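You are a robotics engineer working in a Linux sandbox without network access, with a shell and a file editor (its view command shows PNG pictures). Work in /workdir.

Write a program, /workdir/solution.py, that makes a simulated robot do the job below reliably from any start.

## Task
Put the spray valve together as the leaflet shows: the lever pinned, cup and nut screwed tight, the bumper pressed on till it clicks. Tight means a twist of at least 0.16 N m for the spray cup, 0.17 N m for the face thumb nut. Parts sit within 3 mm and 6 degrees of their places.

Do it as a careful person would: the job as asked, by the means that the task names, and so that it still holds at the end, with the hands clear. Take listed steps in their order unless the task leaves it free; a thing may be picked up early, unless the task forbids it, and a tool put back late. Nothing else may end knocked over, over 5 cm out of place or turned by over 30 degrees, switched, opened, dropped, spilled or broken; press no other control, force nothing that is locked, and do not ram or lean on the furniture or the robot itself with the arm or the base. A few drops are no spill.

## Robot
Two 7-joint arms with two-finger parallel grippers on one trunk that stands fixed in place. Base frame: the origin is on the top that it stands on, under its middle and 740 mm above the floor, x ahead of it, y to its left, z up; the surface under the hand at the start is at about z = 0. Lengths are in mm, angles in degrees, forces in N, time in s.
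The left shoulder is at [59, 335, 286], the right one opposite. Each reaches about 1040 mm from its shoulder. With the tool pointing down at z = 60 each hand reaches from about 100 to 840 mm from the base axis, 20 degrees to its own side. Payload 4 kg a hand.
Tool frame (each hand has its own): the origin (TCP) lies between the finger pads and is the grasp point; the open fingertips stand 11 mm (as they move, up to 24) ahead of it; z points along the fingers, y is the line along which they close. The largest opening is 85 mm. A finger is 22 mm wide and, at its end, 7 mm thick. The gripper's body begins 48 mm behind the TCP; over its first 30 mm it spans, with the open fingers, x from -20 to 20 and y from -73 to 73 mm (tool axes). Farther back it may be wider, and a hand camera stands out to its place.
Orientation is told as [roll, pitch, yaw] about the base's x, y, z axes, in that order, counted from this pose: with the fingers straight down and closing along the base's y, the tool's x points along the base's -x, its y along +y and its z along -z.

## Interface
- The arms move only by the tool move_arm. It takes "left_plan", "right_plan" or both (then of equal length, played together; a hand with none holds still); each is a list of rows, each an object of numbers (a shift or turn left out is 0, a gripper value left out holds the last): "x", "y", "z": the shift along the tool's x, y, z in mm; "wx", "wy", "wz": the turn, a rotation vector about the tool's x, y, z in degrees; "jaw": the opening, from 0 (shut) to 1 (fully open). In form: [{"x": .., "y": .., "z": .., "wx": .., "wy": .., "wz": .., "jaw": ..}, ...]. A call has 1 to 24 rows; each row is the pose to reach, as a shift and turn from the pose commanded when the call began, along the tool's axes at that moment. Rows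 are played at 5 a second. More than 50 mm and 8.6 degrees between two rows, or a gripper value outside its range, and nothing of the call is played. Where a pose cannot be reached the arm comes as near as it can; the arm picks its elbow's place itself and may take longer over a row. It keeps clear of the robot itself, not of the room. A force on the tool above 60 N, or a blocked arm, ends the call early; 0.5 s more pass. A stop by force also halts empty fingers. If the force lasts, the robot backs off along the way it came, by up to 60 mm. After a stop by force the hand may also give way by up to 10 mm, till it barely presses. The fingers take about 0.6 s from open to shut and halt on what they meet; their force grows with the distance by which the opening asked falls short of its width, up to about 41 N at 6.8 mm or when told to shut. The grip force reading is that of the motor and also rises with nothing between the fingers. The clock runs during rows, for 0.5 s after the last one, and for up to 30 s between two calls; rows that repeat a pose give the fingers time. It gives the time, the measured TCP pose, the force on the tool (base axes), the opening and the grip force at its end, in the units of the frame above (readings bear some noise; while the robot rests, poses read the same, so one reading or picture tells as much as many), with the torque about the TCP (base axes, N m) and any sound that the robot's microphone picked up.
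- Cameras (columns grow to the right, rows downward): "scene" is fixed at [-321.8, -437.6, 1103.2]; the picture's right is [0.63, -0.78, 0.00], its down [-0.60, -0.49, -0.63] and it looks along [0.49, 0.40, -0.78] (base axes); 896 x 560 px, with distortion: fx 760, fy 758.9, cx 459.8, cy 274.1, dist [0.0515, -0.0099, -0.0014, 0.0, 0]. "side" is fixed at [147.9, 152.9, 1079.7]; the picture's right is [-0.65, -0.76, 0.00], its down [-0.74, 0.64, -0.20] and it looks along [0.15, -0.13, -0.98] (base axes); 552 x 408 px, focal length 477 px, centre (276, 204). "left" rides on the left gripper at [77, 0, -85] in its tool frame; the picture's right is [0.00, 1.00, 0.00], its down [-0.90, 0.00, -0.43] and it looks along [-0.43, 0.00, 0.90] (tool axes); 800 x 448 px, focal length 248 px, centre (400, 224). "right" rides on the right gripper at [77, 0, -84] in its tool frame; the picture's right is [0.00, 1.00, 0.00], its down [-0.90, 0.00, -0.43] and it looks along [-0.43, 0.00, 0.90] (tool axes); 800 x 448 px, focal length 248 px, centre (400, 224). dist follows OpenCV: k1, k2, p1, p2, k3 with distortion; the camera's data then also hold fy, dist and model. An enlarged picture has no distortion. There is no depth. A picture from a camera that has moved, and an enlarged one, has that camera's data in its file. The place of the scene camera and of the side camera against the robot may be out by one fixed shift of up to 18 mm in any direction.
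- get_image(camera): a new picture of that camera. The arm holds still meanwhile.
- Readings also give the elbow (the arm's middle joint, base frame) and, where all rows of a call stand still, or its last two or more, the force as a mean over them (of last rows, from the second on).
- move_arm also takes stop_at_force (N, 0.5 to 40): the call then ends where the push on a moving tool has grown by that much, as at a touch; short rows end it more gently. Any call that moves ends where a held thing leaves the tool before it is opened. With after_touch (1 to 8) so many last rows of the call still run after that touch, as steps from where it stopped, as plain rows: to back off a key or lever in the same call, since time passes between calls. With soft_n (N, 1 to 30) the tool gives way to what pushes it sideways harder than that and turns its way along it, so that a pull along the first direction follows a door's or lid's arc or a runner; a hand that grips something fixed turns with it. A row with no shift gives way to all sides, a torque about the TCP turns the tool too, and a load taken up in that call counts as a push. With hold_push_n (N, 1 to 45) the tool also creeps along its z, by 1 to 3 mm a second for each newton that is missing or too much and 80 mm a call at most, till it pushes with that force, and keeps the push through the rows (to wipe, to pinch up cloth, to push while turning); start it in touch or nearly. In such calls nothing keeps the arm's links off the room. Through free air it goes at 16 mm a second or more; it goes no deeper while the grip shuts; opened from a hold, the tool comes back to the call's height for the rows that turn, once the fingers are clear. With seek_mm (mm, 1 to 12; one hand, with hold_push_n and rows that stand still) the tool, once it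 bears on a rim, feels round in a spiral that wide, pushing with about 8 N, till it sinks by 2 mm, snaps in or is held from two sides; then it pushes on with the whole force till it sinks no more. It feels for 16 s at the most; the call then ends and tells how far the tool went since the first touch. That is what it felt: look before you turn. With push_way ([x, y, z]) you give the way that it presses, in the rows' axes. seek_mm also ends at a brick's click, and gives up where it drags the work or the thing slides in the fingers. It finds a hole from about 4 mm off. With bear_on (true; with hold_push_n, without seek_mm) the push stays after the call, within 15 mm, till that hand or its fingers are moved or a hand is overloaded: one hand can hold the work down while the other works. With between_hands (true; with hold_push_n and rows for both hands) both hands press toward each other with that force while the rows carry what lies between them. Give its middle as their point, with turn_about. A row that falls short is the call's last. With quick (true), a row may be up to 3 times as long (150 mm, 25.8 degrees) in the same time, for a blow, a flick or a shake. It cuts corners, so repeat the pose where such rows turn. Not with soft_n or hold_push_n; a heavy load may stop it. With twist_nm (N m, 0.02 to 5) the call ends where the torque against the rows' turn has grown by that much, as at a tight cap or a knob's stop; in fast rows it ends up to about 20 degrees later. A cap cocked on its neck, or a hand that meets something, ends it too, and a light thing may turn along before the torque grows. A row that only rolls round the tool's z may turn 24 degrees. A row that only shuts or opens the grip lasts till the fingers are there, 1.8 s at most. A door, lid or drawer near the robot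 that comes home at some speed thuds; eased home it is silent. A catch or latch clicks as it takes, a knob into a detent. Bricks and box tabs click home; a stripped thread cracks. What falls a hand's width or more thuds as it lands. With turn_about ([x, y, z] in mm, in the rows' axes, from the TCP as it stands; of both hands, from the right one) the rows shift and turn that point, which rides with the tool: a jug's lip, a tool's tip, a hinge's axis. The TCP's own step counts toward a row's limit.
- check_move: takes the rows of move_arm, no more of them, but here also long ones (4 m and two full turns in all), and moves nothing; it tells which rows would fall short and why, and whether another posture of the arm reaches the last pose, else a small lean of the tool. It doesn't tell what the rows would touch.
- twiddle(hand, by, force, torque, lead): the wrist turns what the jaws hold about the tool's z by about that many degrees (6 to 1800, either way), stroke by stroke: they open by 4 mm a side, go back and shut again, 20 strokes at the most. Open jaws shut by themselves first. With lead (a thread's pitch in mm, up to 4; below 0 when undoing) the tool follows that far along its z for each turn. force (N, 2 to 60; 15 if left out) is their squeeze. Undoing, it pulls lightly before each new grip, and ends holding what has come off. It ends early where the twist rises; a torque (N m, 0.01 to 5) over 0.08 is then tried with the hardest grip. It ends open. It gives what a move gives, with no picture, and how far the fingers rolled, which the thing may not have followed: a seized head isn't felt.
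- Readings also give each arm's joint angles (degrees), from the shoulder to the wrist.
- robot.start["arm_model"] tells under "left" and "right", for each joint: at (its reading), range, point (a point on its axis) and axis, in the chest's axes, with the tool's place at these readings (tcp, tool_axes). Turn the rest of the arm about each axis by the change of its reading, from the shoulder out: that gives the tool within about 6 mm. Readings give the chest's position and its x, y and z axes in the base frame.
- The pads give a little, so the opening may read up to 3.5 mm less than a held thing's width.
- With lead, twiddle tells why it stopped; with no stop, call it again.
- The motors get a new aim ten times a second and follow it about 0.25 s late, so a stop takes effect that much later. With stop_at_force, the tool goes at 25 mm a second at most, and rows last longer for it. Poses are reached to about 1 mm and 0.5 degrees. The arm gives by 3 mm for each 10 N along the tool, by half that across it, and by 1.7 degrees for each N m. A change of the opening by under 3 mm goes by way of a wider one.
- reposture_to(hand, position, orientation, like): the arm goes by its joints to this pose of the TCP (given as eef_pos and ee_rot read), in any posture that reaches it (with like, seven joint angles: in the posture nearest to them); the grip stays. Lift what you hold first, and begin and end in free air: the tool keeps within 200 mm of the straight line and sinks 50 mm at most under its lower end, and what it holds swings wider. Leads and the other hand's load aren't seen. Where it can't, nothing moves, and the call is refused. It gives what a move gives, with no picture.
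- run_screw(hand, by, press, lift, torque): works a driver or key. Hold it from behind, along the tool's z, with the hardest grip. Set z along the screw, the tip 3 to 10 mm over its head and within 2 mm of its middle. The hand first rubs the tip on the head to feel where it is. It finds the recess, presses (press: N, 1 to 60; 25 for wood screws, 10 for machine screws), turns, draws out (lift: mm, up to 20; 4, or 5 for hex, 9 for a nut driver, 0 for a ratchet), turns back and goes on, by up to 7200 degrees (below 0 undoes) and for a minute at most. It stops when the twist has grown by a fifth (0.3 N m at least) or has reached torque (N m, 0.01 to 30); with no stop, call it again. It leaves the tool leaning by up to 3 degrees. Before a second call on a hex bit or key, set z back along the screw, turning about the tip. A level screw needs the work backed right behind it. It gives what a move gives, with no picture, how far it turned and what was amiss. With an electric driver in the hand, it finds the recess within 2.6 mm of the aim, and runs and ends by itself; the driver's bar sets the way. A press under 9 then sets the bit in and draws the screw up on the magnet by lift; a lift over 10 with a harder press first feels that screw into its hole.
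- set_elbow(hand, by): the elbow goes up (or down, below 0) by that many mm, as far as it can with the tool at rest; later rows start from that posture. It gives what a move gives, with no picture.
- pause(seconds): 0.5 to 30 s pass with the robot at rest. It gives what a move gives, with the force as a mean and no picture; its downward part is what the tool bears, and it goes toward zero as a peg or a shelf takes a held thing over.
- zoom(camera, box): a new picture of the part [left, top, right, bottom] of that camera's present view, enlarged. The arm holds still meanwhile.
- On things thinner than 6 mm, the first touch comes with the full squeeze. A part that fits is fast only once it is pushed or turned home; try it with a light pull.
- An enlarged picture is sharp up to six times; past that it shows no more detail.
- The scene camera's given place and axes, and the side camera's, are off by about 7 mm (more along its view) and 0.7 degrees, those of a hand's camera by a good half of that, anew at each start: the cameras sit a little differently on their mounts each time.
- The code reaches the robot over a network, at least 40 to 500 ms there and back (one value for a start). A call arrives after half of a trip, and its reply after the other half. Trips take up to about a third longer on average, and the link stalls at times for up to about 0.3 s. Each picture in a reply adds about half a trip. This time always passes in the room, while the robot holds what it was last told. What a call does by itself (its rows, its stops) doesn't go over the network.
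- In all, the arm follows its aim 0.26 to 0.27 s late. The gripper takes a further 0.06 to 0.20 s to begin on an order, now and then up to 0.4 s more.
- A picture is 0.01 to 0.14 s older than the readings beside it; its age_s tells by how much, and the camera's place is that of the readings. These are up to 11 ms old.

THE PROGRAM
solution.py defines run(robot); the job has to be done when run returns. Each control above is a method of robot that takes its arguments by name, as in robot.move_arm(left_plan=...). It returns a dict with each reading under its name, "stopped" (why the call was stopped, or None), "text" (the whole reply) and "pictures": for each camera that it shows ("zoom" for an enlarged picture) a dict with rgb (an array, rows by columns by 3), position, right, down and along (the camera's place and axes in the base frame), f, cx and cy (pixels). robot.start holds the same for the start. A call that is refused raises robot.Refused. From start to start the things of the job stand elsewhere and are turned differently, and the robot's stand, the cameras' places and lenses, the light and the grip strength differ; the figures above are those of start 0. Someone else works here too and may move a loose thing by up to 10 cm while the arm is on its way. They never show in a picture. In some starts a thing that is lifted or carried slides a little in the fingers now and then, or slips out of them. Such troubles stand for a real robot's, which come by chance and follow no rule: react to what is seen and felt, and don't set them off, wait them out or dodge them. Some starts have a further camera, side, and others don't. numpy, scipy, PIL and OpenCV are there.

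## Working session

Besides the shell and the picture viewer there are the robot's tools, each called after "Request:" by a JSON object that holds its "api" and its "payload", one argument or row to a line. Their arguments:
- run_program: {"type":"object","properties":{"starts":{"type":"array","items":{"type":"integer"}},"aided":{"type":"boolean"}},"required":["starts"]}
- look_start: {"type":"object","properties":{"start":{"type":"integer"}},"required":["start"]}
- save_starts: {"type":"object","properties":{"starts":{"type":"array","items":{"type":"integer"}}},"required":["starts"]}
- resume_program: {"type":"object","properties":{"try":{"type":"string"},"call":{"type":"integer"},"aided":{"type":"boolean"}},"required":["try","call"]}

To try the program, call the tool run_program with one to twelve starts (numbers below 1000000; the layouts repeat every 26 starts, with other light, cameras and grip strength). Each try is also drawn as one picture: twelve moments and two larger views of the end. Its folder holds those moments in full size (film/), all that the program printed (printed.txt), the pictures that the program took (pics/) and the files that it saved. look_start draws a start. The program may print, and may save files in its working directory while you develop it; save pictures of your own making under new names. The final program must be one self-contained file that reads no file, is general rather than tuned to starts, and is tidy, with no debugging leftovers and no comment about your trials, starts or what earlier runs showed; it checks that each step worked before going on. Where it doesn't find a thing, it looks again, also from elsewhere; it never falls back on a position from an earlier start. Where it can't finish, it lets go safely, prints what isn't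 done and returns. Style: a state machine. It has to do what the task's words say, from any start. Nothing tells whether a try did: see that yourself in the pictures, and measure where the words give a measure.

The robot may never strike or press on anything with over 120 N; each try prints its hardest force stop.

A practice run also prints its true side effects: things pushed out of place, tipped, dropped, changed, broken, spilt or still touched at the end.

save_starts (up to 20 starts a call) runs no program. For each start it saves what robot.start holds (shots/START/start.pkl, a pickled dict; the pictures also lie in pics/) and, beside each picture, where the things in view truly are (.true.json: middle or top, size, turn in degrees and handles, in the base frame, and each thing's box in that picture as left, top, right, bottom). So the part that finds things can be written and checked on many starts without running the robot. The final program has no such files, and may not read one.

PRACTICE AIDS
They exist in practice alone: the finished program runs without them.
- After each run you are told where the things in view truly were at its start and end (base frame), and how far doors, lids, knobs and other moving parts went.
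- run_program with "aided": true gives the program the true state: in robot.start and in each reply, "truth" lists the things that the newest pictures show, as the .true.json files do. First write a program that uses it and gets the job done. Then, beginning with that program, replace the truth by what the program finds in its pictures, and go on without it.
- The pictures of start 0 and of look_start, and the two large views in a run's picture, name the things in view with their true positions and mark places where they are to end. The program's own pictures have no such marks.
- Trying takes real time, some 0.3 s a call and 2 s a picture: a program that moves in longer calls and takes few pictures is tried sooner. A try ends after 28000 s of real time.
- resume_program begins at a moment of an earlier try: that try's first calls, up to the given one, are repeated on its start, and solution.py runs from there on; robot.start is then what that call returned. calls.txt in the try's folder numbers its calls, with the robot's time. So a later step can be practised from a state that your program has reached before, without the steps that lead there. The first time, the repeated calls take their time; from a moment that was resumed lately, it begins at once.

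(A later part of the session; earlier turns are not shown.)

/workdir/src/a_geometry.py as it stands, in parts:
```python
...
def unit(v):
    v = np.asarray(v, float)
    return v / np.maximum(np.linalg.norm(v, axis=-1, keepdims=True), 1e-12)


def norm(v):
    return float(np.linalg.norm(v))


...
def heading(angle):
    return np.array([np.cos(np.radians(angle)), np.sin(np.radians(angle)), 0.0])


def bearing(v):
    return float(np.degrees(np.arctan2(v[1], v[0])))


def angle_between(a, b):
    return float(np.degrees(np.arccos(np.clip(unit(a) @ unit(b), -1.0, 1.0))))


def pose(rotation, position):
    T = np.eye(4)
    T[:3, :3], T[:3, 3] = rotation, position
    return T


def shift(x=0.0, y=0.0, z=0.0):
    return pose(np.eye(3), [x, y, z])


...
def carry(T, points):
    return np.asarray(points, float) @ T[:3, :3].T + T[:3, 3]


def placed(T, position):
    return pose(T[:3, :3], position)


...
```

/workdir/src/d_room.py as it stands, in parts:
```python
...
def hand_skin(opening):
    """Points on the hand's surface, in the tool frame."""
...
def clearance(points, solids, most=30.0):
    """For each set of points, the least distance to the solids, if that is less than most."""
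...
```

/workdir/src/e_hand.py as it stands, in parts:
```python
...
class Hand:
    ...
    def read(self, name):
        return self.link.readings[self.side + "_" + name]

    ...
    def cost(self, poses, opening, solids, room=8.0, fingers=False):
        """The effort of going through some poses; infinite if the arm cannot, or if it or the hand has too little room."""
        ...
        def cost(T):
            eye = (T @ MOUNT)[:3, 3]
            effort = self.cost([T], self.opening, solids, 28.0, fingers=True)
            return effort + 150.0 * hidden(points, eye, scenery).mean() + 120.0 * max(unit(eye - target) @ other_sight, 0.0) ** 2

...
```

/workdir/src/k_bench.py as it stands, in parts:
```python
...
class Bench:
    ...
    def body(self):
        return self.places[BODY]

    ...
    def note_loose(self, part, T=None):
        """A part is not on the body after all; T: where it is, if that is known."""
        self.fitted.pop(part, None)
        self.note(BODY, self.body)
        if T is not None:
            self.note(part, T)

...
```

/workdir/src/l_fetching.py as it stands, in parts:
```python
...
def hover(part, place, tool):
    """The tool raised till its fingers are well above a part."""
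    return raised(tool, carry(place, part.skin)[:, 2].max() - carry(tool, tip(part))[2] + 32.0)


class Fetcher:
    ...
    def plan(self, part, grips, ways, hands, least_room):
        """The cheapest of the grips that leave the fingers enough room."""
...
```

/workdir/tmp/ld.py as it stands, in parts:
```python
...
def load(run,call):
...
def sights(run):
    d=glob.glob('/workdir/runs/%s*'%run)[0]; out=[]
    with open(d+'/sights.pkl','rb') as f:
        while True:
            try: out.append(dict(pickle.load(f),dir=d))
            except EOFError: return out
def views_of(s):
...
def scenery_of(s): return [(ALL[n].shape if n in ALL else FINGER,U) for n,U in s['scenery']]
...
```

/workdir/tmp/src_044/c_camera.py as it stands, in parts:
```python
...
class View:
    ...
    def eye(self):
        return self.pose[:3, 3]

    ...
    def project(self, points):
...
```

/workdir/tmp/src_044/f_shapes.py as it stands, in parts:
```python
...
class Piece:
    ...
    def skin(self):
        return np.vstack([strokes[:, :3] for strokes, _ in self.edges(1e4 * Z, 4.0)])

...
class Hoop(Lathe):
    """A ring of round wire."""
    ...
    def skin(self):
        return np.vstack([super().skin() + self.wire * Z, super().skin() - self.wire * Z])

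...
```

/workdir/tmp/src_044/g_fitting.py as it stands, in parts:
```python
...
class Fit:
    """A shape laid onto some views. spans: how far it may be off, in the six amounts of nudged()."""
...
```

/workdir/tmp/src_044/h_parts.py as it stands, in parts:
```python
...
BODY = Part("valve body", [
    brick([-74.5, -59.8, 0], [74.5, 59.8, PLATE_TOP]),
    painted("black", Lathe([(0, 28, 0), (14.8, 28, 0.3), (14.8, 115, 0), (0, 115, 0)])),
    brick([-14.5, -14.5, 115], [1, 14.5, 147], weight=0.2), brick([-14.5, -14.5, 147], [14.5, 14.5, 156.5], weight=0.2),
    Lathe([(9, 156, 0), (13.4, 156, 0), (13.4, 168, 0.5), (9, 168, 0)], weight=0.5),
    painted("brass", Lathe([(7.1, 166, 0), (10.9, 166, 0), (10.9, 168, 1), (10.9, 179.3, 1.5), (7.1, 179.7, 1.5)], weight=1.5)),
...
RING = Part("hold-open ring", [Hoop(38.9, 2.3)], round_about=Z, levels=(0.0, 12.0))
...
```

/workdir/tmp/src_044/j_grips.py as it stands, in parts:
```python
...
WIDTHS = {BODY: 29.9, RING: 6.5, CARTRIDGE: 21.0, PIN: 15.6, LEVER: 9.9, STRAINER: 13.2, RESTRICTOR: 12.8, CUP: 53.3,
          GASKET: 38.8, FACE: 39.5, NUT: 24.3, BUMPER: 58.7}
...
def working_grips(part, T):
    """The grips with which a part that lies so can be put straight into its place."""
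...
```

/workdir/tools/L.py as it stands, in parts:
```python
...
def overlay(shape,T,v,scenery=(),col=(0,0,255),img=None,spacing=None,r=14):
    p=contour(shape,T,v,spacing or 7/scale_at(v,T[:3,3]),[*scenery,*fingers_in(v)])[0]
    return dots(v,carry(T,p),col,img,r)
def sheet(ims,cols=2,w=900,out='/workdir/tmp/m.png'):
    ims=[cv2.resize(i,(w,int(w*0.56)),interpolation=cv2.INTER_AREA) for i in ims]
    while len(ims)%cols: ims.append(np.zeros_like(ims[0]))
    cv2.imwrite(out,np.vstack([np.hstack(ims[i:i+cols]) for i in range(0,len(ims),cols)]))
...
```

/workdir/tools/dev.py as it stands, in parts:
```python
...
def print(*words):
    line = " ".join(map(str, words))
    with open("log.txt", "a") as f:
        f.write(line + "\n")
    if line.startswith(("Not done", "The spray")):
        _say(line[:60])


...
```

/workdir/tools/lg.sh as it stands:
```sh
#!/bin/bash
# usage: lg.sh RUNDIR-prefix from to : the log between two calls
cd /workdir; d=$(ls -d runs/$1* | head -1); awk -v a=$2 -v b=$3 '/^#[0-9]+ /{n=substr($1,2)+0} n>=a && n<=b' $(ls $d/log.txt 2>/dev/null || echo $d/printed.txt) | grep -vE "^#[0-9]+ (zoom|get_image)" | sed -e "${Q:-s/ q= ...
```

View /workdir/runs/045_start0/film.png

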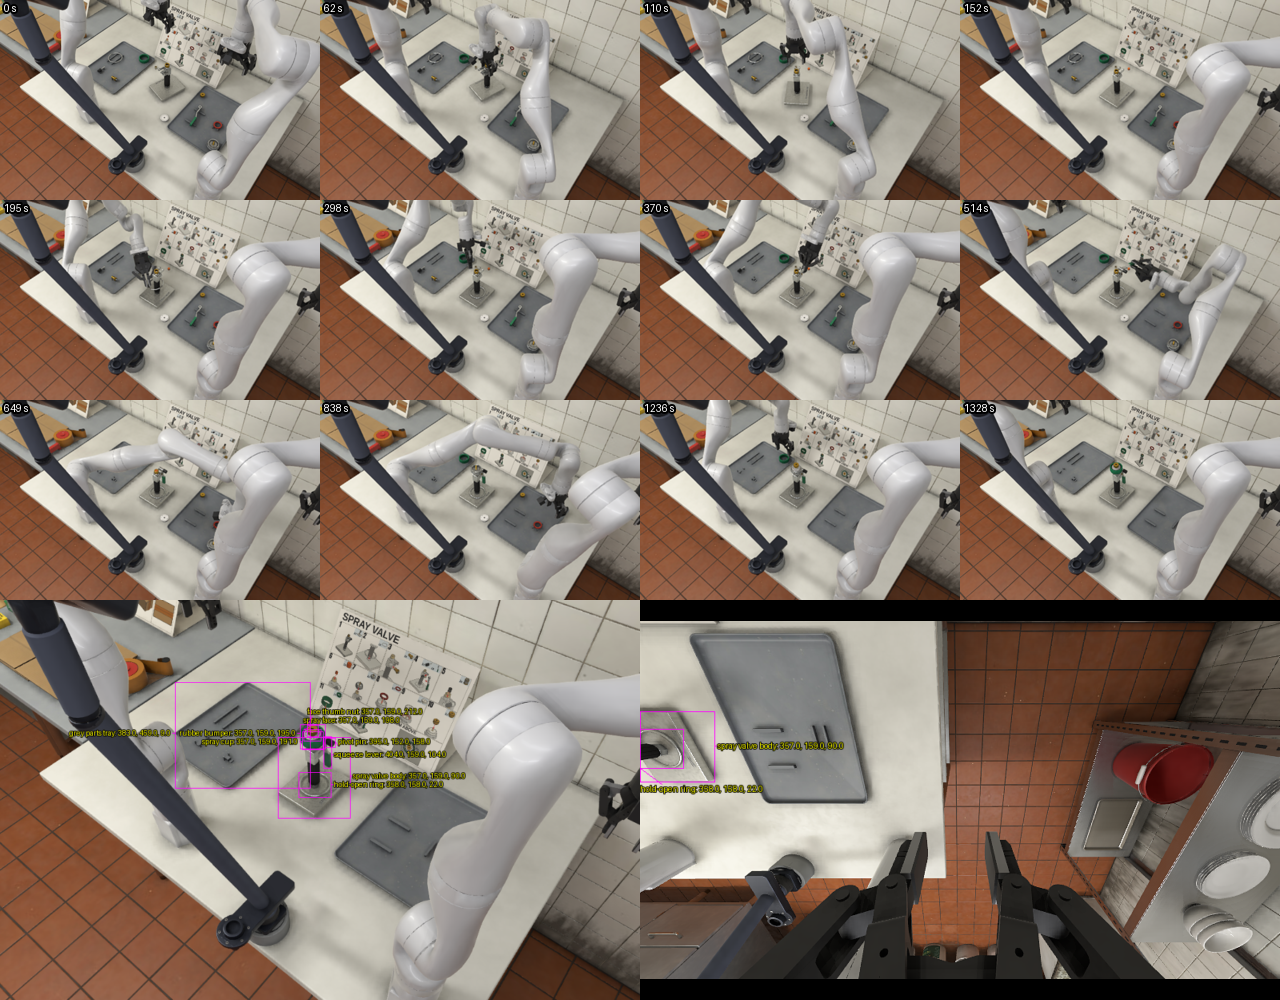

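```bash
cd /workdir; for s in 0 3 6 9; do echo == $s; grep -A8 "^STATE centre_ring" runs/045_start$s/log.txt | grep "STATE\|SEE\|^In" | cut -c1-170; done
```

```text
== 0
STATE centre_ring hold-open ring call=91 t=209 real=303 ring[1,-1,22]/0
  SEE body [94, 97] sp=[6,6,0,0,0,6] sup=0.45 merit=0.42 moved=[1.1,0.8,0.0]/[-0.0,-0.0,0.4] err=[1.9,1.1,-0.4] tilt=0 dyaw=0.6 (1.2s)
  SEE body [94, 97] sp=[2,2,0,0,0,2] sup=0.43 merit=0.39 moved=[-0.0,-0.1,-0.0]/[-0.0,-0.0,-0.2] err=[1.9,1.0,0.0] tilt=0 dyaw=0.4 (1.0s)
STATE centre_ring hold-open ring call=112 t=249 real=378 ring[1,-1,22]/0
  SEE body [114, 116] sp=[6,6,0,0,0,6] sup=0.39 merit=0.36 moved=[0.0,-1.0,-0.0]/[-0.0,0.0,0.4] err=[1.9,-0.0,0.0] tilt=0 dyaw=0.7 (1.9s)
  SEE ring [114, 116] sp=[9,9,0,0,0,0] sup=0.30 merit=0.30 moved=[2.6,4.0,0.0]/[0.0,-0.0,-0.0] err=[1.1,-0.3,-0.5] tilt=0 (1.1s)
STATE insert_cartridge valve cartridge call=116 t=285 real=405 ring[1,-1,22]/0
STATE centre_ring hold-open ring call=471 t=1287 real=1632 nut[0,0,212]/0 bump[0,0,195]/0
  SEE body [474, 477] sp=[6,6,0,0,0,6] sup=0.43 merit=0.41 moved=[4.1,-0.7,0.0]/[-0.0,-0.0,-0.6] err=[4.0,-0.9,-1.5] tilt=0 dyaw=0.4 (1.5s)
  SEE body [474, 477] sp=[2,2,0,0,0,2] sup=0.45 merit=0.42 moved=[-1.7,0.7,-0.0]/[0.0,0.0,-0.1] err=[2.3,-0.2,0.0] tilt=0 dyaw=0.3 (0.9s)
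== 3
STATE centre_ring hold-open ring call=75 t=189 real=262 ring[1,1,22]/0
  SEE body [78, 80] sp=[6,6,0,0,0,6] sup=0.51 merit=0.47 moved=[0.5,0.6,-0.0]/[0.0,-0.0,0.1] err=[1.1,0.8,-0.2] tilt=0 dyaw=0.0 (0.9s)
  SEE body [78, 80] sp=[2,2,0,0,0,2] sup=0.50 merit=0.47 moved=[0.0,-0.0,-0.0]/[-0.0,-0.0,0.1] err=[1.2,0.7,0.0] tilt=0 dyaw=0.1 (0.8s)
  SEE ring [78, 80] sp=[9,9,0,0,0,0] sup=0.37 merit=0.37 moved=[2.4,2.6,-0.0]/[0.0,-0.0,0.0] err=[2.6,2.3,-0.5] tilt=0 (0.8s)
STATE centre_ring hold-open ring call=147 t=353 real=475 ring[1,1,22]/0
  SEE body [150, 152] sp=[6,6,0,0,0,6] sup=0.56 merit=0.53 moved=[-0.4,-0.3,-0.0]/[0.0,-0.0,0.0] err=[0.7,0.5,0.0] tilt=0 dyaw=0.1 (1.6s)
  SEE ring [150, 152] sp=[9,9,0,0,0,0] sup=0.30 merit=0.30 moved=[-3.7,-4.1,0.0]/[0.0,-0.0,-0.0] err=[0.5,0.1,-0.5] tilt=0 (1.3s)
STATE insert_cartridge valve cartridge call=152 t=386 real=505 ring[1,1,22]/0
STATE centre_ring hold-open ring call=508 t=1383 real=1702 nut[0,0,212]/0 bump[0,0,195]/0
  SEE body [511, 513] sp=[6,6,0,0,0,6] sup=0.37 merit=0.36 moved=[0.2,-0.4,0.0]/[0.0,0.0,0.2] err=[0.8,0.8,-1.5] tilt=0 dyaw=0.3 (1.4s)
  SEE body [511, 513] sp=[2,2,0,0,0,2] sup=0.53 merit=0.50 moved=[0.1,-0.4,-0.0]/[0.0,-0.0,-0.2] err=[0.8,0.4,0.0] tilt=0 dyaw=0.1 (1.2s)
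  SEE ring [511, 513] sp=[9,9,0,0,0,0] sup=0.35 merit=0.35 moved=[-4.2,-4.6,-0.0]/[0.0,-0.0,0.0] err=[0.1,-0.4,-0.5] tilt=0 (1.5s)
== 6
STATE centre_ring hold-open ring call=74 t=194 real=275 ring[-2,-2,22]/0
  SEE body [76, 78] sp=[6,6,0,0,0,6] sup=0.50 merit=0.47 moved=[1.2,0.7,0.0]/[-0.0,-0.0,-0.1] err=[-0.4,0.4,0.2] tilt=0 dyaw=-0.7 (1.1s)
  SEE body [76, 78] sp=[2,2,0,0,0,2] sup=0.48 merit=0.45 moved=[-0.0,0.0,0.0]/[-0.0,0.0,-0.1] err=[-0.4,0.4,0.0] tilt=0 dyaw=-0.8 (0.8s)
  SEE ring [76, 78] sp=[9,9,0,0,0,0] sup=0.36 merit=0.36 moved=[-1.6,-1.9,0.0]/[-0.0,-0.0,0.0] err=[-0.0,0.5,-0.5] tilt=0 (0.8s)
In centre_ring: no grip suits the hold-open ring as it lies
STATE centre_ring hold-open ring call=93 t=243 real=372 ring[-2,-2,22]/0
  SEE body [95, 97] sp=[6,6,0,0,0,6] sup=0.46 merit=0.43 moved=[-0.2,-0.3,0.0]/[-0.0,0.0,-0.3] err=[-0.6,0.1,0.0] tilt=0 dyaw=-1.1 (1.3s)
  SEE ring [95, 97] sp=[9,9,0,0,0,0] sup=0.38 merit=0.38 moved=[4.6,3.8,-0.0]/[0.0,-0.0,0.0] err=[1.8,1.4,-0.5] tilt=0 (0.8s)
STATE insert_cartridge valve cartridge call=97 t=294 real=407 ring[-2,-2,22]/0
STATE centre_ring hold-open ring call=509 t=1548 real=1898 nut[0,-0,212]/0 bump[0,-0,195]/0
  SEE body [512, 514] sp=[6,6,0,0,0,6] sup=0.38 merit=0.35 moved=[-1.6,3.0,0.0]/[0.0,-0.0,-0.0] err=[-1.5,2.4,-1.5] tilt=0 dyaw=0.5 (2.4s)
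  SEE body [512, 514] sp=[2,2,0,0,0,2] sup=0.53 merit=0.49 moved=[2.1,-1.9,0.0]/[-0.0,-0.0,-0.1] err=[0.6,0.5,0.0] tilt=0 dyaw=0.4 (1.5s)
  SEE ring [512, 514] sp=[9,9,0,0,0,0] sup=0.39 merit=0.39 moved=[2.5,2.6,-0.0]/[-0.0,-0.0,-0.0] err=[-0.1,0.6,-0.5] tilt=0 (1.6s)
STATE centre_ring hold-open ring call=581 t=1731 real=2083 bump[0,-0,195]/0 ring[-1,-2,22]/0
  SEE body [583, 585] sp=[6,6,0,0,0,6] sup=0.42 merit=0.39 moved=[0.1,-0.6,0.0]/[0.0,0.0,-0.6] err=[0.7,-0.1,0.0] tilt=0 dyaw=-0.2 (2.0s)
  SEE ring [583, 585] sp=[9,9,0,0,0,0] sup=0.37 merit=0.37 moved=[2.1,3.6,-0.0]/[0.0,-0.0,0.0] err=[1.7,-0.5,-0.5] tilt=0 (0.9s)
In centre_ring: no grip suits the hold-open ring as it lies
STATE recover hold-open ring call=585 t=1755 real=2105 nut[0,-0,212]/0 bump[0,-0,195]/0
STATE centre_ring hold-open ring call=651 t=1908 real=2261 bump[0,-0,195]/0 ring[-1,-2,22]/0
  SEE body [653, 655] sp=[6,6,0,0,0,6] sup=0.44 merit=0.42 moved=[-0.1,-0.2,0.0]/[0.0,0.0,0.1] err=[0.6,-0.3,0.0] tilt=0 dyaw=-0.1 (1.4s)
  SEE ring [653, 655] sp=[9,9,0,0,0,0] sup=0.41 merit=0.41 moved=[-0.4,4.0,0.0]/[0.0,0.0,-0.0] err=[-0.4,-0.3,-0.5] tilt=0 (1.3s)
In centre_ring: no grip suits the hold-open ring as it lies
STATE recover hold-open ring call=655 t=1932 real=2281 nut[0,-0,212]/0 bump[0,-0,195]/0
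STATE centre_ring hold-open ring call=721 t=2085 real=2436 bump[0,-0,195]/0 ring[-1,-2,22]/0
  SEE body [723, 725] sp=[6,6,0,0,0,6] sup=0.42 merit=0.39 moved=[-0.0,0.4,0.0]/[0.0,0.0,-0.1] err=[0.5,0.2,0.0] tilt=0 dyaw=-0.2 (2.1s)
  SEE ring [723, 725] sp=[9,9,0,0,0,0] sup=0.37 merit=0.37 moved=[-6.4,-2.2,0.0]/[-0.0,-0.0,0.0] err=[1.7,0.8,-0.5] tilt=0 (1.4s)
STATE finish None call=725 t=2110 real=2457 bump[0,-0,195]/0 ring[-1,-2,22]/0
== 9
STATE centre_ring hold-open ring call=62 t=155 real=217 ring[0,0,22]/0
  SEE body [65, 67] sp=[6,6,0,0,0,6] sup=0.49 merit=0.45 moved=[0.3,-0.1,-0.0]/[0.0,-0.0,0.1] err=[-0.7,-0.2,-0.4] tilt=0 dyaw=0.3 (0.9s)
  SEE body [65, 67] sp=[2,2,0,0,0,2] sup=0.47 merit=0.44 moved=[-0.0,-0.1,-0.0]/[-0.0,-0.0,0.1] err=[-0.7,-0.3,0.0] tilt=0 dyaw=0.4 (0.8s)
  SEE ring [65, 67] sp=[9,9,0,0,0,0] sup=0.34 merit=0.34 moved=[3.0,2.0,-0.0]/[0.0,-0.0,0.0] err=[2.3,1.7,-0.5] tilt=0 (0.9s)
STATE centre_ring hold-open ring call=133 t=325 real=422 ring[0,0,22]/0
  SEE body [135, 137] sp=[6,6,0,0,0,6] sup=0.53 merit=0.49 moved=[-0.6,0.1,-0.0]/[0.0,0.0,-0.1] err=[-1.3,-0.2,0.0] tilt=0 dyaw=0.3 (1.4s)
  SEE ring [135, 137] sp=[9,9,0,0,0,0] sup=0.35 merit=0.35 moved=[-4.0,-4.9,-0.0]/[-0.0,0.0,-0.0] err=[-0.8,-0.6,-0.5] tilt=0 (1.0s)
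STATE insert_cartridge valve cartridge call=137 t=344 real=438 ring[0,0,22]/0
```

```bash
cd /workdir; W=170 tools/lg.sh 045_start9 265 290; grep "SEE strainer" runs/045_start[036]/log.txt | grep "sp=\[1,1,4" | cut -c1-170
```

```text
  SEE strainer [265] sp=[2,2,0,0,0,0] sup=0.76 merit=0.59 moved=[0,-0.2,0]/[0,0,0] err=[0,-0.3,-0.3] tilt=0
#266 mv l1  p=[502.7,27.0,32.0] r=[0,0,60] F=[0.1,-0.3,0.6] w=13.0 t=626
#267 mv l2 sf8.0 p=[502.4,28.2,69.7] r=[0,0,60] F=[1.1,0.5,-0.3] w=13.0 t=628
#268 rp l  p=[502.8,28.5,119.8] r=[0,0,60] F=[0.1,-0.1,0.6] w=13.0 t=630
#269 rp l  p=[327.9,45.8,256.8] r=[0,0,-30] F=[0.5,-0.9,0.7] w=13.0 t=634
#270 rp r  p=[429.5,-90.4,278.4] r=[-22,0,-140] F=[0.1,0.4,-0.4] w=23.8 t=638
  SEE body [271, 272] sp=[4,4,2,0,0,3] sup=0.50 merit=0.43 moved=[-0.6,-0.4,0]/[0,0,0.5] err=[-0.7,-0.4,0] tilt=0 dyaw=0.8
  SEE strainer [273, 274] sp=[1,1,1,1,2,1] sup=0.55 merit=0.40 moved=[-0.2,0.1,0]/[-0.4,0.2,0] err=[0.1,-0.5,-0.3] tilt=1
  SEE strainer [273, 274] sp=[5,1,5,2,6,2] sup=0.56 merit=0.39 moved=[-0.2,0.2,0]/[-0.9,0.1,0] err=[0.1,-0.4,-0.3] tilt=1
#275 rp r  p=[359.7,-489.9,375.8] r=[0,0,-180] F=[-0.7,1.3,-0.5] w=23.8 t=650
#276 mv l3  p=[300.8,59.7,246.2] r=[0,0,-30] F=[0.5,0.6,0] w=13.0 t=651
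#277 mv l6 sf3.0 p=[300.9,59.1,214.4] r=[0,0,-30] F=[0.5,-1.0,-0.2] w=13.0 t=653
#278 mv l1  p=[301.1,60.6,214.2] r=[0,0,-30] F=[0.4,-1.0,-0.8] w=13.0 t=654
#279 mv l1  p=[301.0,60.5,214.1] r=[0,0,-30] F=[0.1,-1.0,-0.5] w=13.0 t=655
#280 mv l1  p=[301.4,59.6,214.0] r=[0,0,-30] F=[-0.1,-0.2,-0.4] w=13.0 t=656
#281 mv l20 sf3.0 p=[301.9,59.9,204.5] r=[0,0,-30] F=[-0.9,0.7,0.4] w=13.0 t=658 STOP: row 9 force
#282 mv l2  p=[301.9,59.9,204.4] r=[0,0,-30] F=[0.6,0.2,-0.5] w=23.0 t=660
#283 mv l3 sf8.0 p=[301.3,59.0,255.9] r=[0,0,-30] F=[0.1,0,0.4] w=23.0 t=662
STATE check_seat mesh strainer call=283 t=662 real=834 pin[38,-6,158]/90 stra[-1,1,163]/0
#284 rp l  p=[357.8,27.3,278.1] r=[0,0,-30] F=[-0.6,0,0.3] w=23.0 t=664
#286 rp l  p=[301.1,59.4,243.2] r=[0,0,-30] F=[0.4,0.4,0] w=23.0 t=666
  SEE body [285, 287] sp=[4,4,2,0,0,3] sup=0.63 merit=0.58 moved=[0.6,0.3,-0.6]/[0,0,-0.6] err=[-0.1,0,-0.6] tilt=0 dyaw=0.2
  SEE strainer [285, 287] sp=[1,1,4,0,0,0] sup=0.52 merit=0.16 moved=[-0.4,0.3,-1.7]/[0,0,0] err=[0.5,-0.7,-1.6] tilt=0
In check_seat: the mesh strainer is not seen where it should be
STATE recover mesh strainer call=287 t=666 real=843 leve[46,0,104]/2 pin[38,-6,158]/90
#288 rp l  p=[360.4,489.5,376.1] r=[0,0,180] F=[-0.3,0.1,-0.2] w=23.0 t=677
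STATE survey mesh strainer call=288 t=677 real=848 leve[46,0,104]/2 pin[38,-6,158]/90
#289 rp l  p=[300.5,230.1,469.6] r=[0,0,0] F=[-0.4,0.6,-0.8] w=23.0 t=684
runs/045_start0/log.txt:  SEE strainer [267, 269] sp=[1,1,4,0,0,0] sup=0.60 merit=0.33 moved=[1.0,-0.2,-2.0]/[-0.0,-0.0,-0.0] err=[0.8,-0.2,-1.5] tilt=0 (1.5s)
runs/045_start3/log.txt:  SEE strainer [289, 291] sp=[1,1,4,0,0,0] sup=0.47 merit=0.25 moved=[-0.8,-0.3,-1.6]/[-0.0,0.0,0.0] err=[0.4,0.2,-1.5] tilt=0 (1.2s)
runs/045_start6/log.txt:  SEE strainer [236, 238] sp=[1,1,4,0,0,0] sup=0.51 merit=0.25 moved=[-0.6,-0.2,-0.8]/[-0.0,0.0,-0.0] err=[-0.6,0.2,-0.1] tilt=0 (1.3s)
```

```bash
cd /workdir/tmp; cat > q1.py <<'EOF'
exec(open('ld.py').read())
ims=[]
for run,n in (('045_start3',80),('045_start9',67),('045_start6',97)):
    s=[x for x in sights(run) if x['views'][-1][0]==n and 'ring' in x['part']][0]
    for v in views_of(s):
        im=overlay(RING.shape,s['pose'],v,scenery_of(s),r=10)
        c=v.project(s['pose'][:3,3]); h=v.size[1]*0.3
        x0,y0=int(max(c[0]-h/0.56,0)),int(max(c[1]-h,0))
        ims.append(im[y0:y0+int(2*h),x0:x0+int(2*h/0.56)])
sheet(ims,2,700)
EOF
python q1.py; sed -n '/^class Hoop/,/^def /p' ../src/f_shapes.py
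```

```text
class Hoop(Lathe):
    """A ring of round wire."""

    def __init__(self, radius, wire):
        super().__init__([(radius + wire * heading(a)[0], wire * heading(a)[1], 0) for a in range(0, 360, 30)])
        self.radius, self.wire = radius, wire

    def skin(self):
        return np.vstack([super().skin() + self.wire * Z, super().skin() - self.wire * Z])

    def edges(self, eye, spacing):
        out = np.array([heading(a) for a in np.arange(0, 360, np.degrees(spacing / self.radius))])
        along = np.cross(Z, out)
        aside = unit(np.cross(along, eye - self.radius * out))
        return ((np.hstack([self.radius * out + side * self.wire * aside, along]), 1.0) for side in (-1, 1))


class Prism(Piece):
    """An outline in x and y drawn out from one z to another."""

    def __init__(self, outline, first, last, T=np.eye(4), weight=1.0):
        super().__init__(outline, T, weight)
        self.ends = first, last

    def holds(self, p):
        return self.within(p[..., 0], p[..., 1]) & (p[..., 2] > self.ends[0] + 0.15) & (p[..., 2] < self.ends[1] - 0.15)

    def edges(self, eye, spacing):
        corners = np.hstack([self.outline, np.zeros((len(self.outline), 1))])
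        for before, a, b in zip(np.roll(corners, 1, 0), corners, np.roll(corners, -1, 0)) if self.weight > 0 else ():
            for z in self.ends:
                yield self.stroke(a + z * Z, b + z * Z, spacing), self.weight
            if angle_between(a - before, b - a) > 35.0:
                yield self.stroke(a + self.ends[0] * Z, a + self.ends[1] * Z, spacing), self.weight


class Wire(Piece):
    """Bare edges, each given by its two ends."""

    def __init__(self, ends):
        self.ends = np.array(ends, float).reshape(-1, 2, 3)
        super().__init__(self.ends.reshape(-1, 3)[:, :2], np.eye(4), 1.0)

    def holds(self, p):
        return np.zeros(p.shape[:-1], bool)

    def edges(self, eye, spacing):
        return ((self.stroke(a, b, spacing), 1.0) for a, b in self.ends)


def brick(low, high, T=np.eye(4), weight=1.0):
```

View /workdir/tmp/m.png

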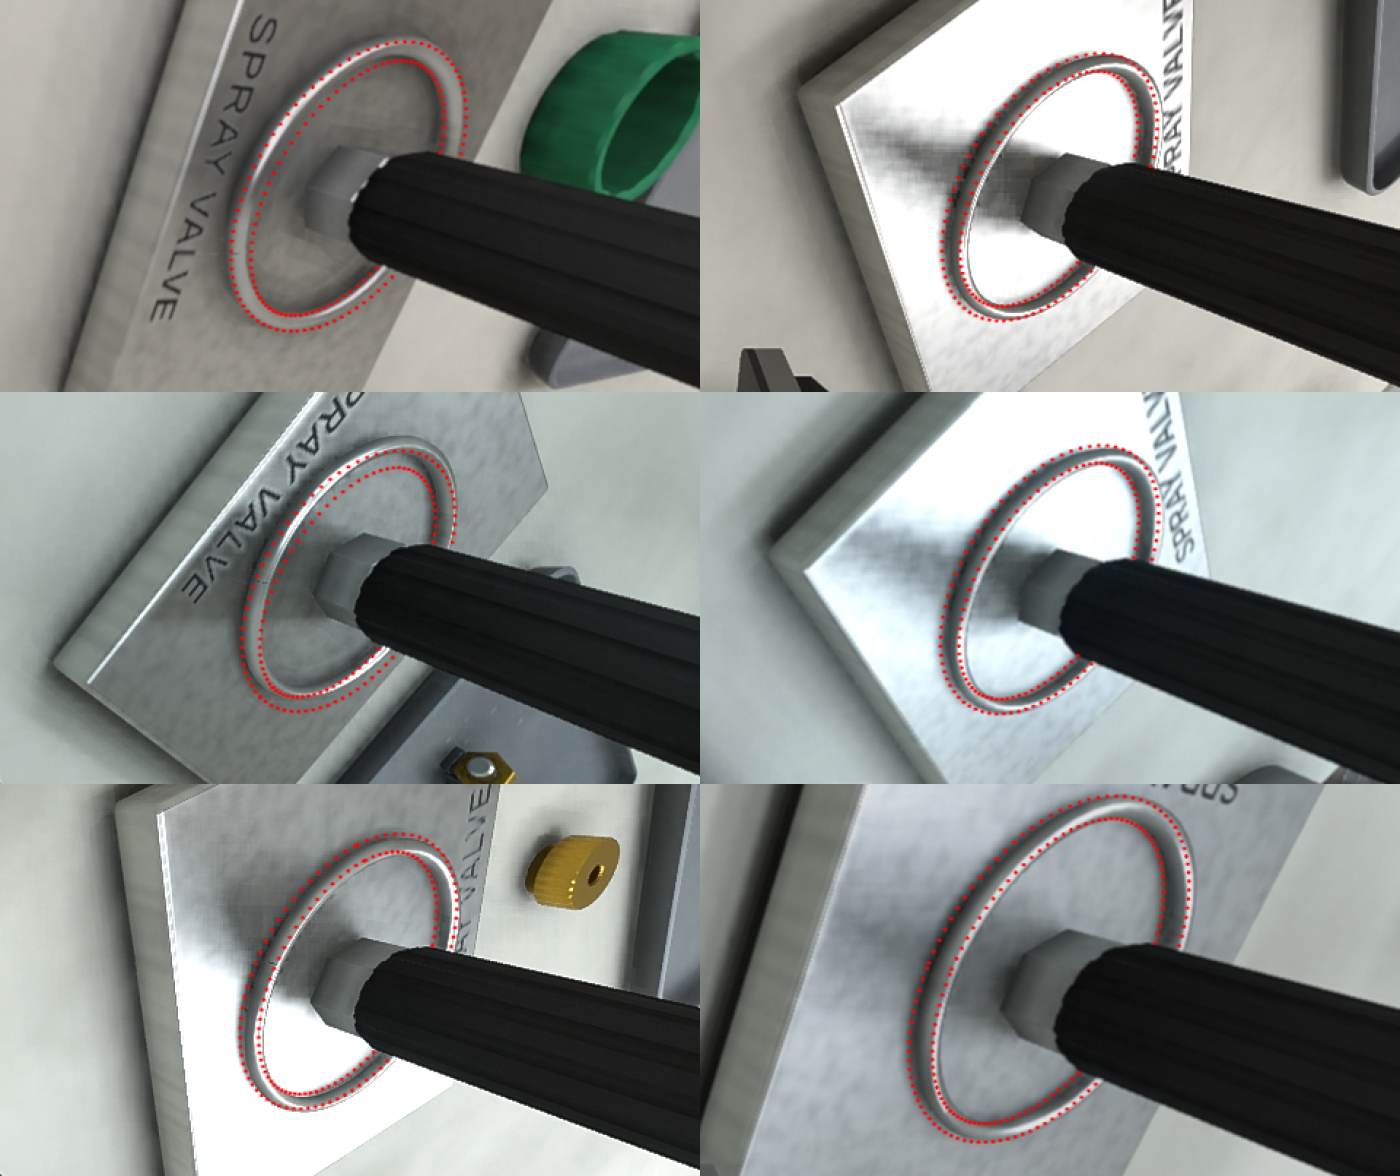

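```bash
cd /workdir/tmp; cat > q2.py <<'EOF'
exec(open('ld.py').read())
data=[]
for st in (0,3,6,9):
    S=sights('045_start%d'%st)
    for i,s in enumerate(S):
        if 'ring' in s['part'] and list(s['spans'])==[9,9,0,0,0,0]:
            b=S[i-1]; 
            tr=s['truth']; 
            data.append((st,s,b,views_of(s)))
pickle.dump([(st,dict(s,dir=None),b,[dict(rgb=v.rgb,**{k:getattr(v,k) for k in vars(v) if k!='rgb' and k!='paints'}) for v in vs]) for st,s,b,vs in data],open('ringdata.pkl','wb'))
TR={0:(1,-1),3:(1,1),6:(-1.4,-2),9:(0,0)}
rows=[]
for st,s,b,vs in data[:9]:
    C=np.array([*(b['pose'][:2,3]+TR[st]),21.5])
    for v in vs:
        out=np.array([heading(a) for a in np.arange(0,360,0.6)]); mid=C+38.9*out
        aside=unit(np.cross(np.cross(Z,out),v.eye-mid))
        offs=np.arange(-8,8.01,0.25)
        P=mid[None]+offs[:,None,None]*aside[None]
        px=v.project(P).astype(np.float32)
        im=cv2.remap(v.rgb[...,::-1].copy(),px,None,cv2.INTER_LINEAR)
        for o in (-2.3,2.3): im[int(round((o+8)*4)),::6]=(0,0,255)
        rows.append(np.pad(im,((0,3),(0,4),(0,0))))
cv2.imwrite('m.png',np.vstack([np.hstack(rows[i:i+2]) for i in range(0,len(rows),2)]))
print([(st,s['views'][-1][0]) for st,s,b,vs in data])
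EOF
python q2.py
```

```text
[(0, 97), (0, 116), (0, 477), (3, 80), (3, 152), (3, 513), (6, 78), (6, 97), (6, 514), (6, 585), (6, 655), (6, 725), (9, 67), (9, 137)]
```

View /workdir/tmp/m.png

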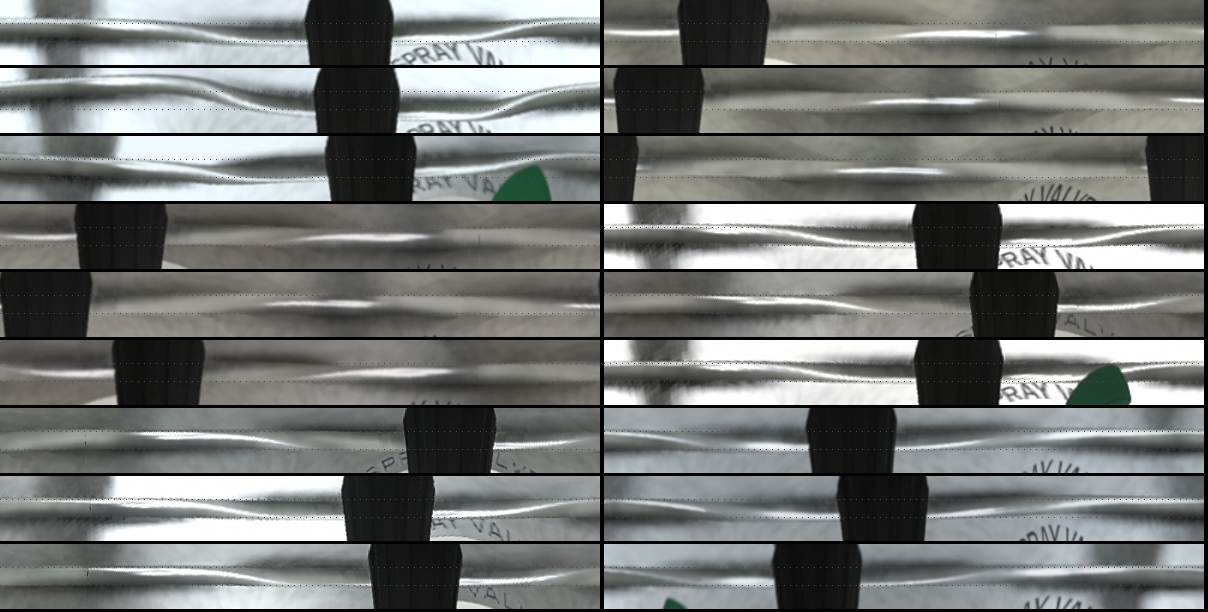

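```bash
cd /workdir/tmp; sed -n 1,75p ../src/g_fitting.py; cat > q3.py <<'EOF'
exec(open('ld.py').read())
TR={0:(1,-1),3:(1,1),6:(-1.4,-2),9:(0,0)}
data=[]
for st in (0,3,6,9):
    S=sights('045_start%d'%st)
    for i,s in enumerate(S):
        if 'ring' in s['part'] and list(s['spans'])==[9,9,0,0,0,0]:
            b=S[i-1]
            for v in views_of(s):
                f=Fit(BODY.shape,b['pose'],[v],[4,4,0,0,0,2],shift(*b['pose'][:3,3]),scenery_of(b),0.6)
                data.append((st,s,f.pose,v,f.support))
import itertools
res={}
for R,w,g in ((38.9,2.3,0.35),(38.9,2.6,0.35),(38.9,2.9,0.35),(39.3,2.6,0.35),(38.5,2.6,0.35),(38.9,2.6,0.6)):
    sh=[Hoop(R,w)]; E=[];Sp=[]
    for st,s,B,v,bs in data:
        T=placed(np.eye(4),[*B[:2,3],21.5]); f=Fit(sh,T,[v],[6,6,0,0,0,0],T,scenery_of(s),g)
        E.append(f.pose[:2,3]-B[:2,3]-TR[st]); Sp.append(f.support)
    E=np.array(E); print(R,w,g,'sup %.3f rms %.2f pair rms %.2f max %.1f'%(np.mean(Sp),np.sqrt((E**2).sum(1).mean()),np.sqrt((E.reshape(-1,2,2).mean(1)**2).sum(1).mean()),np.linalg.norm(E.reshape(-1,2,2).mean(1),axis=1).max()))
    res[R,w,g]=E,Sp
E,Sp=res[38.9,2.6,0.35]
for (st,s,B,v,bs),e,sp in zip(data,E,Sp):
    d=unit((v.eye-B[:3,3])*[1,1,0])[:2]; print(st,v.number,'%.2f %.2f'%(bs,sp),'toward %.1f across %.1f'%(e@d,e@[-d[1],d[0]]), 'elev %.0f'%(90-angle_between(v.eye-B[:3,3],Z)))
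EOF
python q3.py
```

```text
# ----------------------------------------------------------------- fitting

class Edges:
    """The edges of a picture at about one scale (in pixels)."""
    BINS = 8

    def __init__(self, rgb, blur):
        lab = cv2.cvtColor(rgb.astype(np.float32) / 255.0, cv2.COLOR_RGB2Lab)
        lab[..., 0] *= 70.0 / max(float(np.percentile(lab[::4, ::4, 0], 90)), 35.0)
        smooth = cv2.GaussianBlur(lab, (0, 0), blur)
        gain = 2.5 * np.hypot(blur, 1.0) / 8.0
        self.slopes = [cv2.Sobel(smooth, cv2.CV_32F, *order, scale=gain) for order in ((1, 0), (0, 1))]

    @staticmethod
    def merit(contrast):
        return contrast ** 2 / (contrast ** 2 + 5.0 ** 2) * (0.7 + 0.3 * np.minimum(contrast / 30.0, 1.0))

    def across(self, pixels, normals, reach):
        """For each pixel, the offsets of the edges that cross its normal and their merits."""
        offsets = np.arange(-reach - 1, reach + 2, dtype=float)
        places = pixels[:, None] + offsets[:, None] * normals[:, None]
        du, dv = (sample(slope, places) for slope in self.slopes)
        nu, nv = normals[:, None, :1], normals[:, None, 1:]
        strength, sideways = np.linalg.norm(du * nu + dv * nv, axis=2), np.linalg.norm(dv * nu - du * nv, axis=2)
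        low, middle, high = strength[:, :-2], strength[:, 1:-1], strength[:, 2:]
        peak = (middle >= low) & (middle > high) & (middle > 1.5 * sideways[:, 1:-1])
        fine = 0.5 * (high - low) / np.maximum(2 * middle - low - high, 1e-6)
        return offsets[1:-1] + np.clip(fine, -0.5, 0.5), self.merit(middle) * peak

    def nearness(self, spread):
        """For each direction of a normal, a map that is high near edges of that direction."""
        du, dv = self.slopes
        uu, uv, vv = (du * du).sum(2), (du * dv).sum(2), (dv * dv).sum(2)
        angle = 0.5 * np.arctan2(2 * uv, uu - vv)
        strength = np.sqrt(0.5 * (uu + vv + np.hypot(2 * uv, uu - vv)))
        u, v = np.meshgrid(*(np.arange(n, dtype=np.float32) for n in strength.shape[::-1]))
        beside = [cv2.remap(strength, u + s * np.cos(angle), v + s * np.sin(angle), cv2.INTER_LINEAR) for s in (-1, 1)]
        ridge = self.merit(strength) * (strength >= np.maximum(*beside))
        size = 2 * int(round(spread / 2)) + 1
        maps = []
        for k in range(self.BINS):
            fitting = ridge * (np.abs(np.cos(angle - np.pi * k / self.BINS)) > np.cos(np.radians(20.0)))
            grown = cv2.dilate(fitting.astype(np.float32), cv2.getStructuringElement(cv2.MORPH_ELLIPSE, (size, size)))
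            maps.append(cv2.GaussianBlur(grown, (0, 0), 0.3 * spread + 0.3))
        return np.array(maps)


def nudged(T, frame, amounts):
    """T shifted (first three amounts) and turned (last three) in the axes of frame, about its origin."""
    return frame @ placed(turn(amounts[3:]), amounts[:3]) @ inverse(frame) @ T


def scale_at(view, point):
    """Pixels for each mm at a point."""
    return view.focal[0] / max((point - view.eye) @ view.pose[:3, 2], 20.0)


def normals_of(view, points, directions):
    pixels = view.project(points)
    along = view.project(points + 0.05 * directions) - pixels
    return pixels, unit(along)[:, ::-1] * [1, -1]


def pixel_rates(view, points, frame):
    """How the points' pixels move with each of the six amounts of nudged()."""
    pixels = view.project(points)
    return np.stack([(view.project(carry(nudged(np.eye(4), frame, 0.05 * e), points)) - pixels) / 0.05
                     for e in np.eye(6)], -1)


class Fit:
    """A shape laid onto some views. spans: how far it may be off, in the six amounts of nudged()."""

38.9 2.3 0.35 sup 0.408 rms 3.31 pair rms 2.49 max 6.1
38.9 2.6 0.35 sup 0.431 rms 3.73 pair rms 2.87 max 7.9
38.9 2.9 0.35 sup 0.420 rms 3.67 pair rms 2.80 max 7.9
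39.3 2.6 0.35 sup 0.383 rms 3.82 pair rms 3.03 max 7.9
38.5 2.6 0.35 sup 0.430 rms 3.94 pair rms 2.95 max 7.7
38.9 2.6 0.6 sup 0.522 rms 3.73 pair rms 2.87 max 7.9
0 94 0.40 0.53 toward 4.1 across -0.1 elev 34
0 97 0.48 0.31 toward 2.8 across -1.0 elev 34
0 114 0.30 0.52 toward 1.4 across 0.1 elev 34
0 116 0.53 0.30 toward 0.5 across -0.2 elev 33
0 474 0.46 0.44 toward 3.8 across -0.7 elev 35
0 477 0.46 0.30 toward 2.1 across 0.3 elev 34
3 78 0.50 0.31 toward 2.9 across -1.0 elev 34
3 80 0.38 0.56 toward 1.5 across -0.2 elev 35
3 150 0.48 0.32 toward 0.7 across 0.3 elev 35
3 152 0.56 0.38 toward 0.8 across 1.2 elev 33
3 511 0.55 0.34 toward 2.2 across -1.2 elev 35
3 513 0.38 0.52 toward 1.6 across -0.3 elev 34
6 76 0.62 0.42 toward 2.1 across 0.5 elev 34
6 78 0.51 0.38 toward 2.7 across 0.2 elev 34
6 95 0.52 0.49 toward 4.0 across -0.4 elev 35
6 97 0.51 0.43 toward 3.6 across 0.8 elev 35
6 512 0.61 0.39 toward 1.7 across 1.3 elev 35
6 514 0.46 0.46 toward 3.3 across 0.6 elev 34
6 583 0.48 0.51 toward 4.3 across -0.6 elev 35
6 585 0.54 0.50 toward 3.1 across 0.8 elev 34
6 653 0.49 0.51 toward 4.0 across -0.5 elev 34
6 655 0.43 0.41 toward 4.3 across 0.7 elev 34
6 723 0.36 0.50 toward 6.8 across -0.8 elev 34
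6 725 0.34 0.44 toward -4.1 across 8.6 elev 34
9 65 0.56 0.35 toward 1.4 across -1.2 elev 34
9 67 0.41 0.49 toward 4.5 across -0.4 elev 34
9 135 0.46 0.44 toward 4.8 across 0.3 elev 34
9 137 0.48 0.51 toward 3.1 across -0.9 elev 34
```

```bash
cd /workdir/tmp; cat > q4.py <<'EOF'
exec(open('ld.py').read())
job=load('045_start6',74); b=job.bench
seen=b.body@shift(-1.5,-2,21.5); b.note_loose(RING,seen)
solids=job.room.solids((RING.name,))
print(b.body[:3,3], [ (k,len(v)) for k,v in job.room.things.items()])
for pen,place,grip,op in working_grips(RING,seen)[::8][:12]+working_grips(RING,seen)[:8]:
    tool=place@grip; skin=np.vstack([hand_skin(op),hand_skin(WIDTHS[RING])]); tips=carry(tool,skin[skin[:,2]>-60])
    print(pen,round(bearing(tool[:3,0])),'low %.1f'%tips[:,2].min(),[round(float(clearance(tips[None],[s],6.0)[0]),1) for s in job.room.things[BODY.name][:3]],[round(h.cost([hover(RING,place,tool),tool],op,solids+h.other.solids(parked=True)),1) for h in job.hands])
try: print(job.fetcher.plan(RING,working_grips,None,job.hands,-1.5)[:2])
except Trouble as e: print(e)
EOF
python q4.py
```

```text
[280.4  78.7   0.2] [('table', 1), ('trunk', 5), ('leaflet 1', 2), ('tray 2', 5), ('tray 3', 5), ('squeeze lever', 4), ('rubber bumper', 1), ('spray cup', 2), ('face gasket', 1), ('spray face', 1), ('valve cartridge', 3), ('pivot pin', 2), ('face thumb nut', 1), ('flow restrictor', 1), ('mesh strainer', 3), ('hold-open ring cradle', 2), ('squeeze lever cradle', 2), ('face gasket cradle', 2), ('valve cartridge cradle', 1), ('pivot pin cradle', 1), ('valve body', 11), ('hold-open ring', 1)]
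0.0 179 low 13.4 [-5.3, -6.6, 6.0] [inf, inf]
0.0 -171 low 13.4 [-5.3, -6.3, 6.0] [inf, inf]
0.0 -161 low 13.4 [-5.3, -6.9, 6.0] [inf, inf]
0.0 -151 low 13.4 [-5.3, -6.0, 6.0] [inf, inf]
0.0 -141 low 13.4 [-5.3, -6.1, 6.0] [inf, inf]
0.0 -131 low 13.4 [-5.3, -5.5, 6.0] [inf, inf]
0.0 -121 low 13.4 [-5.3, -3.9, 6.0] [inf, inf]
0.0 -111 low 13.4 [-5.3, -4.7, 6.0] [inf, inf]
0.0 -101 low 13.4 [-5.3, -4.8, 6.0] [inf, inf]
0.0 -91 low 13.4 [-5.3, -5.5, 6.0] [inf, inf]
0.0 -81 low 13.4 [-5.3, -5.0, 6.0] [inf, inf]
0.0 -71 low 13.4 [-5.3, -5.1, 6.0] [inf, inf]
0.0 179 low 13.4 [-5.3, -6.6, 6.0] [inf, inf]
30.0 179 low 15.4 [-3.3, -6.6, 6.0] [inf, inf]
67.5 179 low 17.9 [-0.8, -6.6, 6.0] [inf, inf]
105.0 179 low 20.4 [1.7, -6.6, 6.0] [inf, inf]
0.0 179 low 13.4 [-5.3, -5.0, 6.0] [inf, inf]
30.0 179 low 15.4 [-3.3, -5.0, 6.0] [inf, inf]
67.5 179 low 17.9 [-0.8, -5.0, 6.0] [inf, inf]
105.0 179 low 20.4 [1.7, -5.0, 6.0] [inf, inf]
no grip suits the hold-open ring as it lies
```

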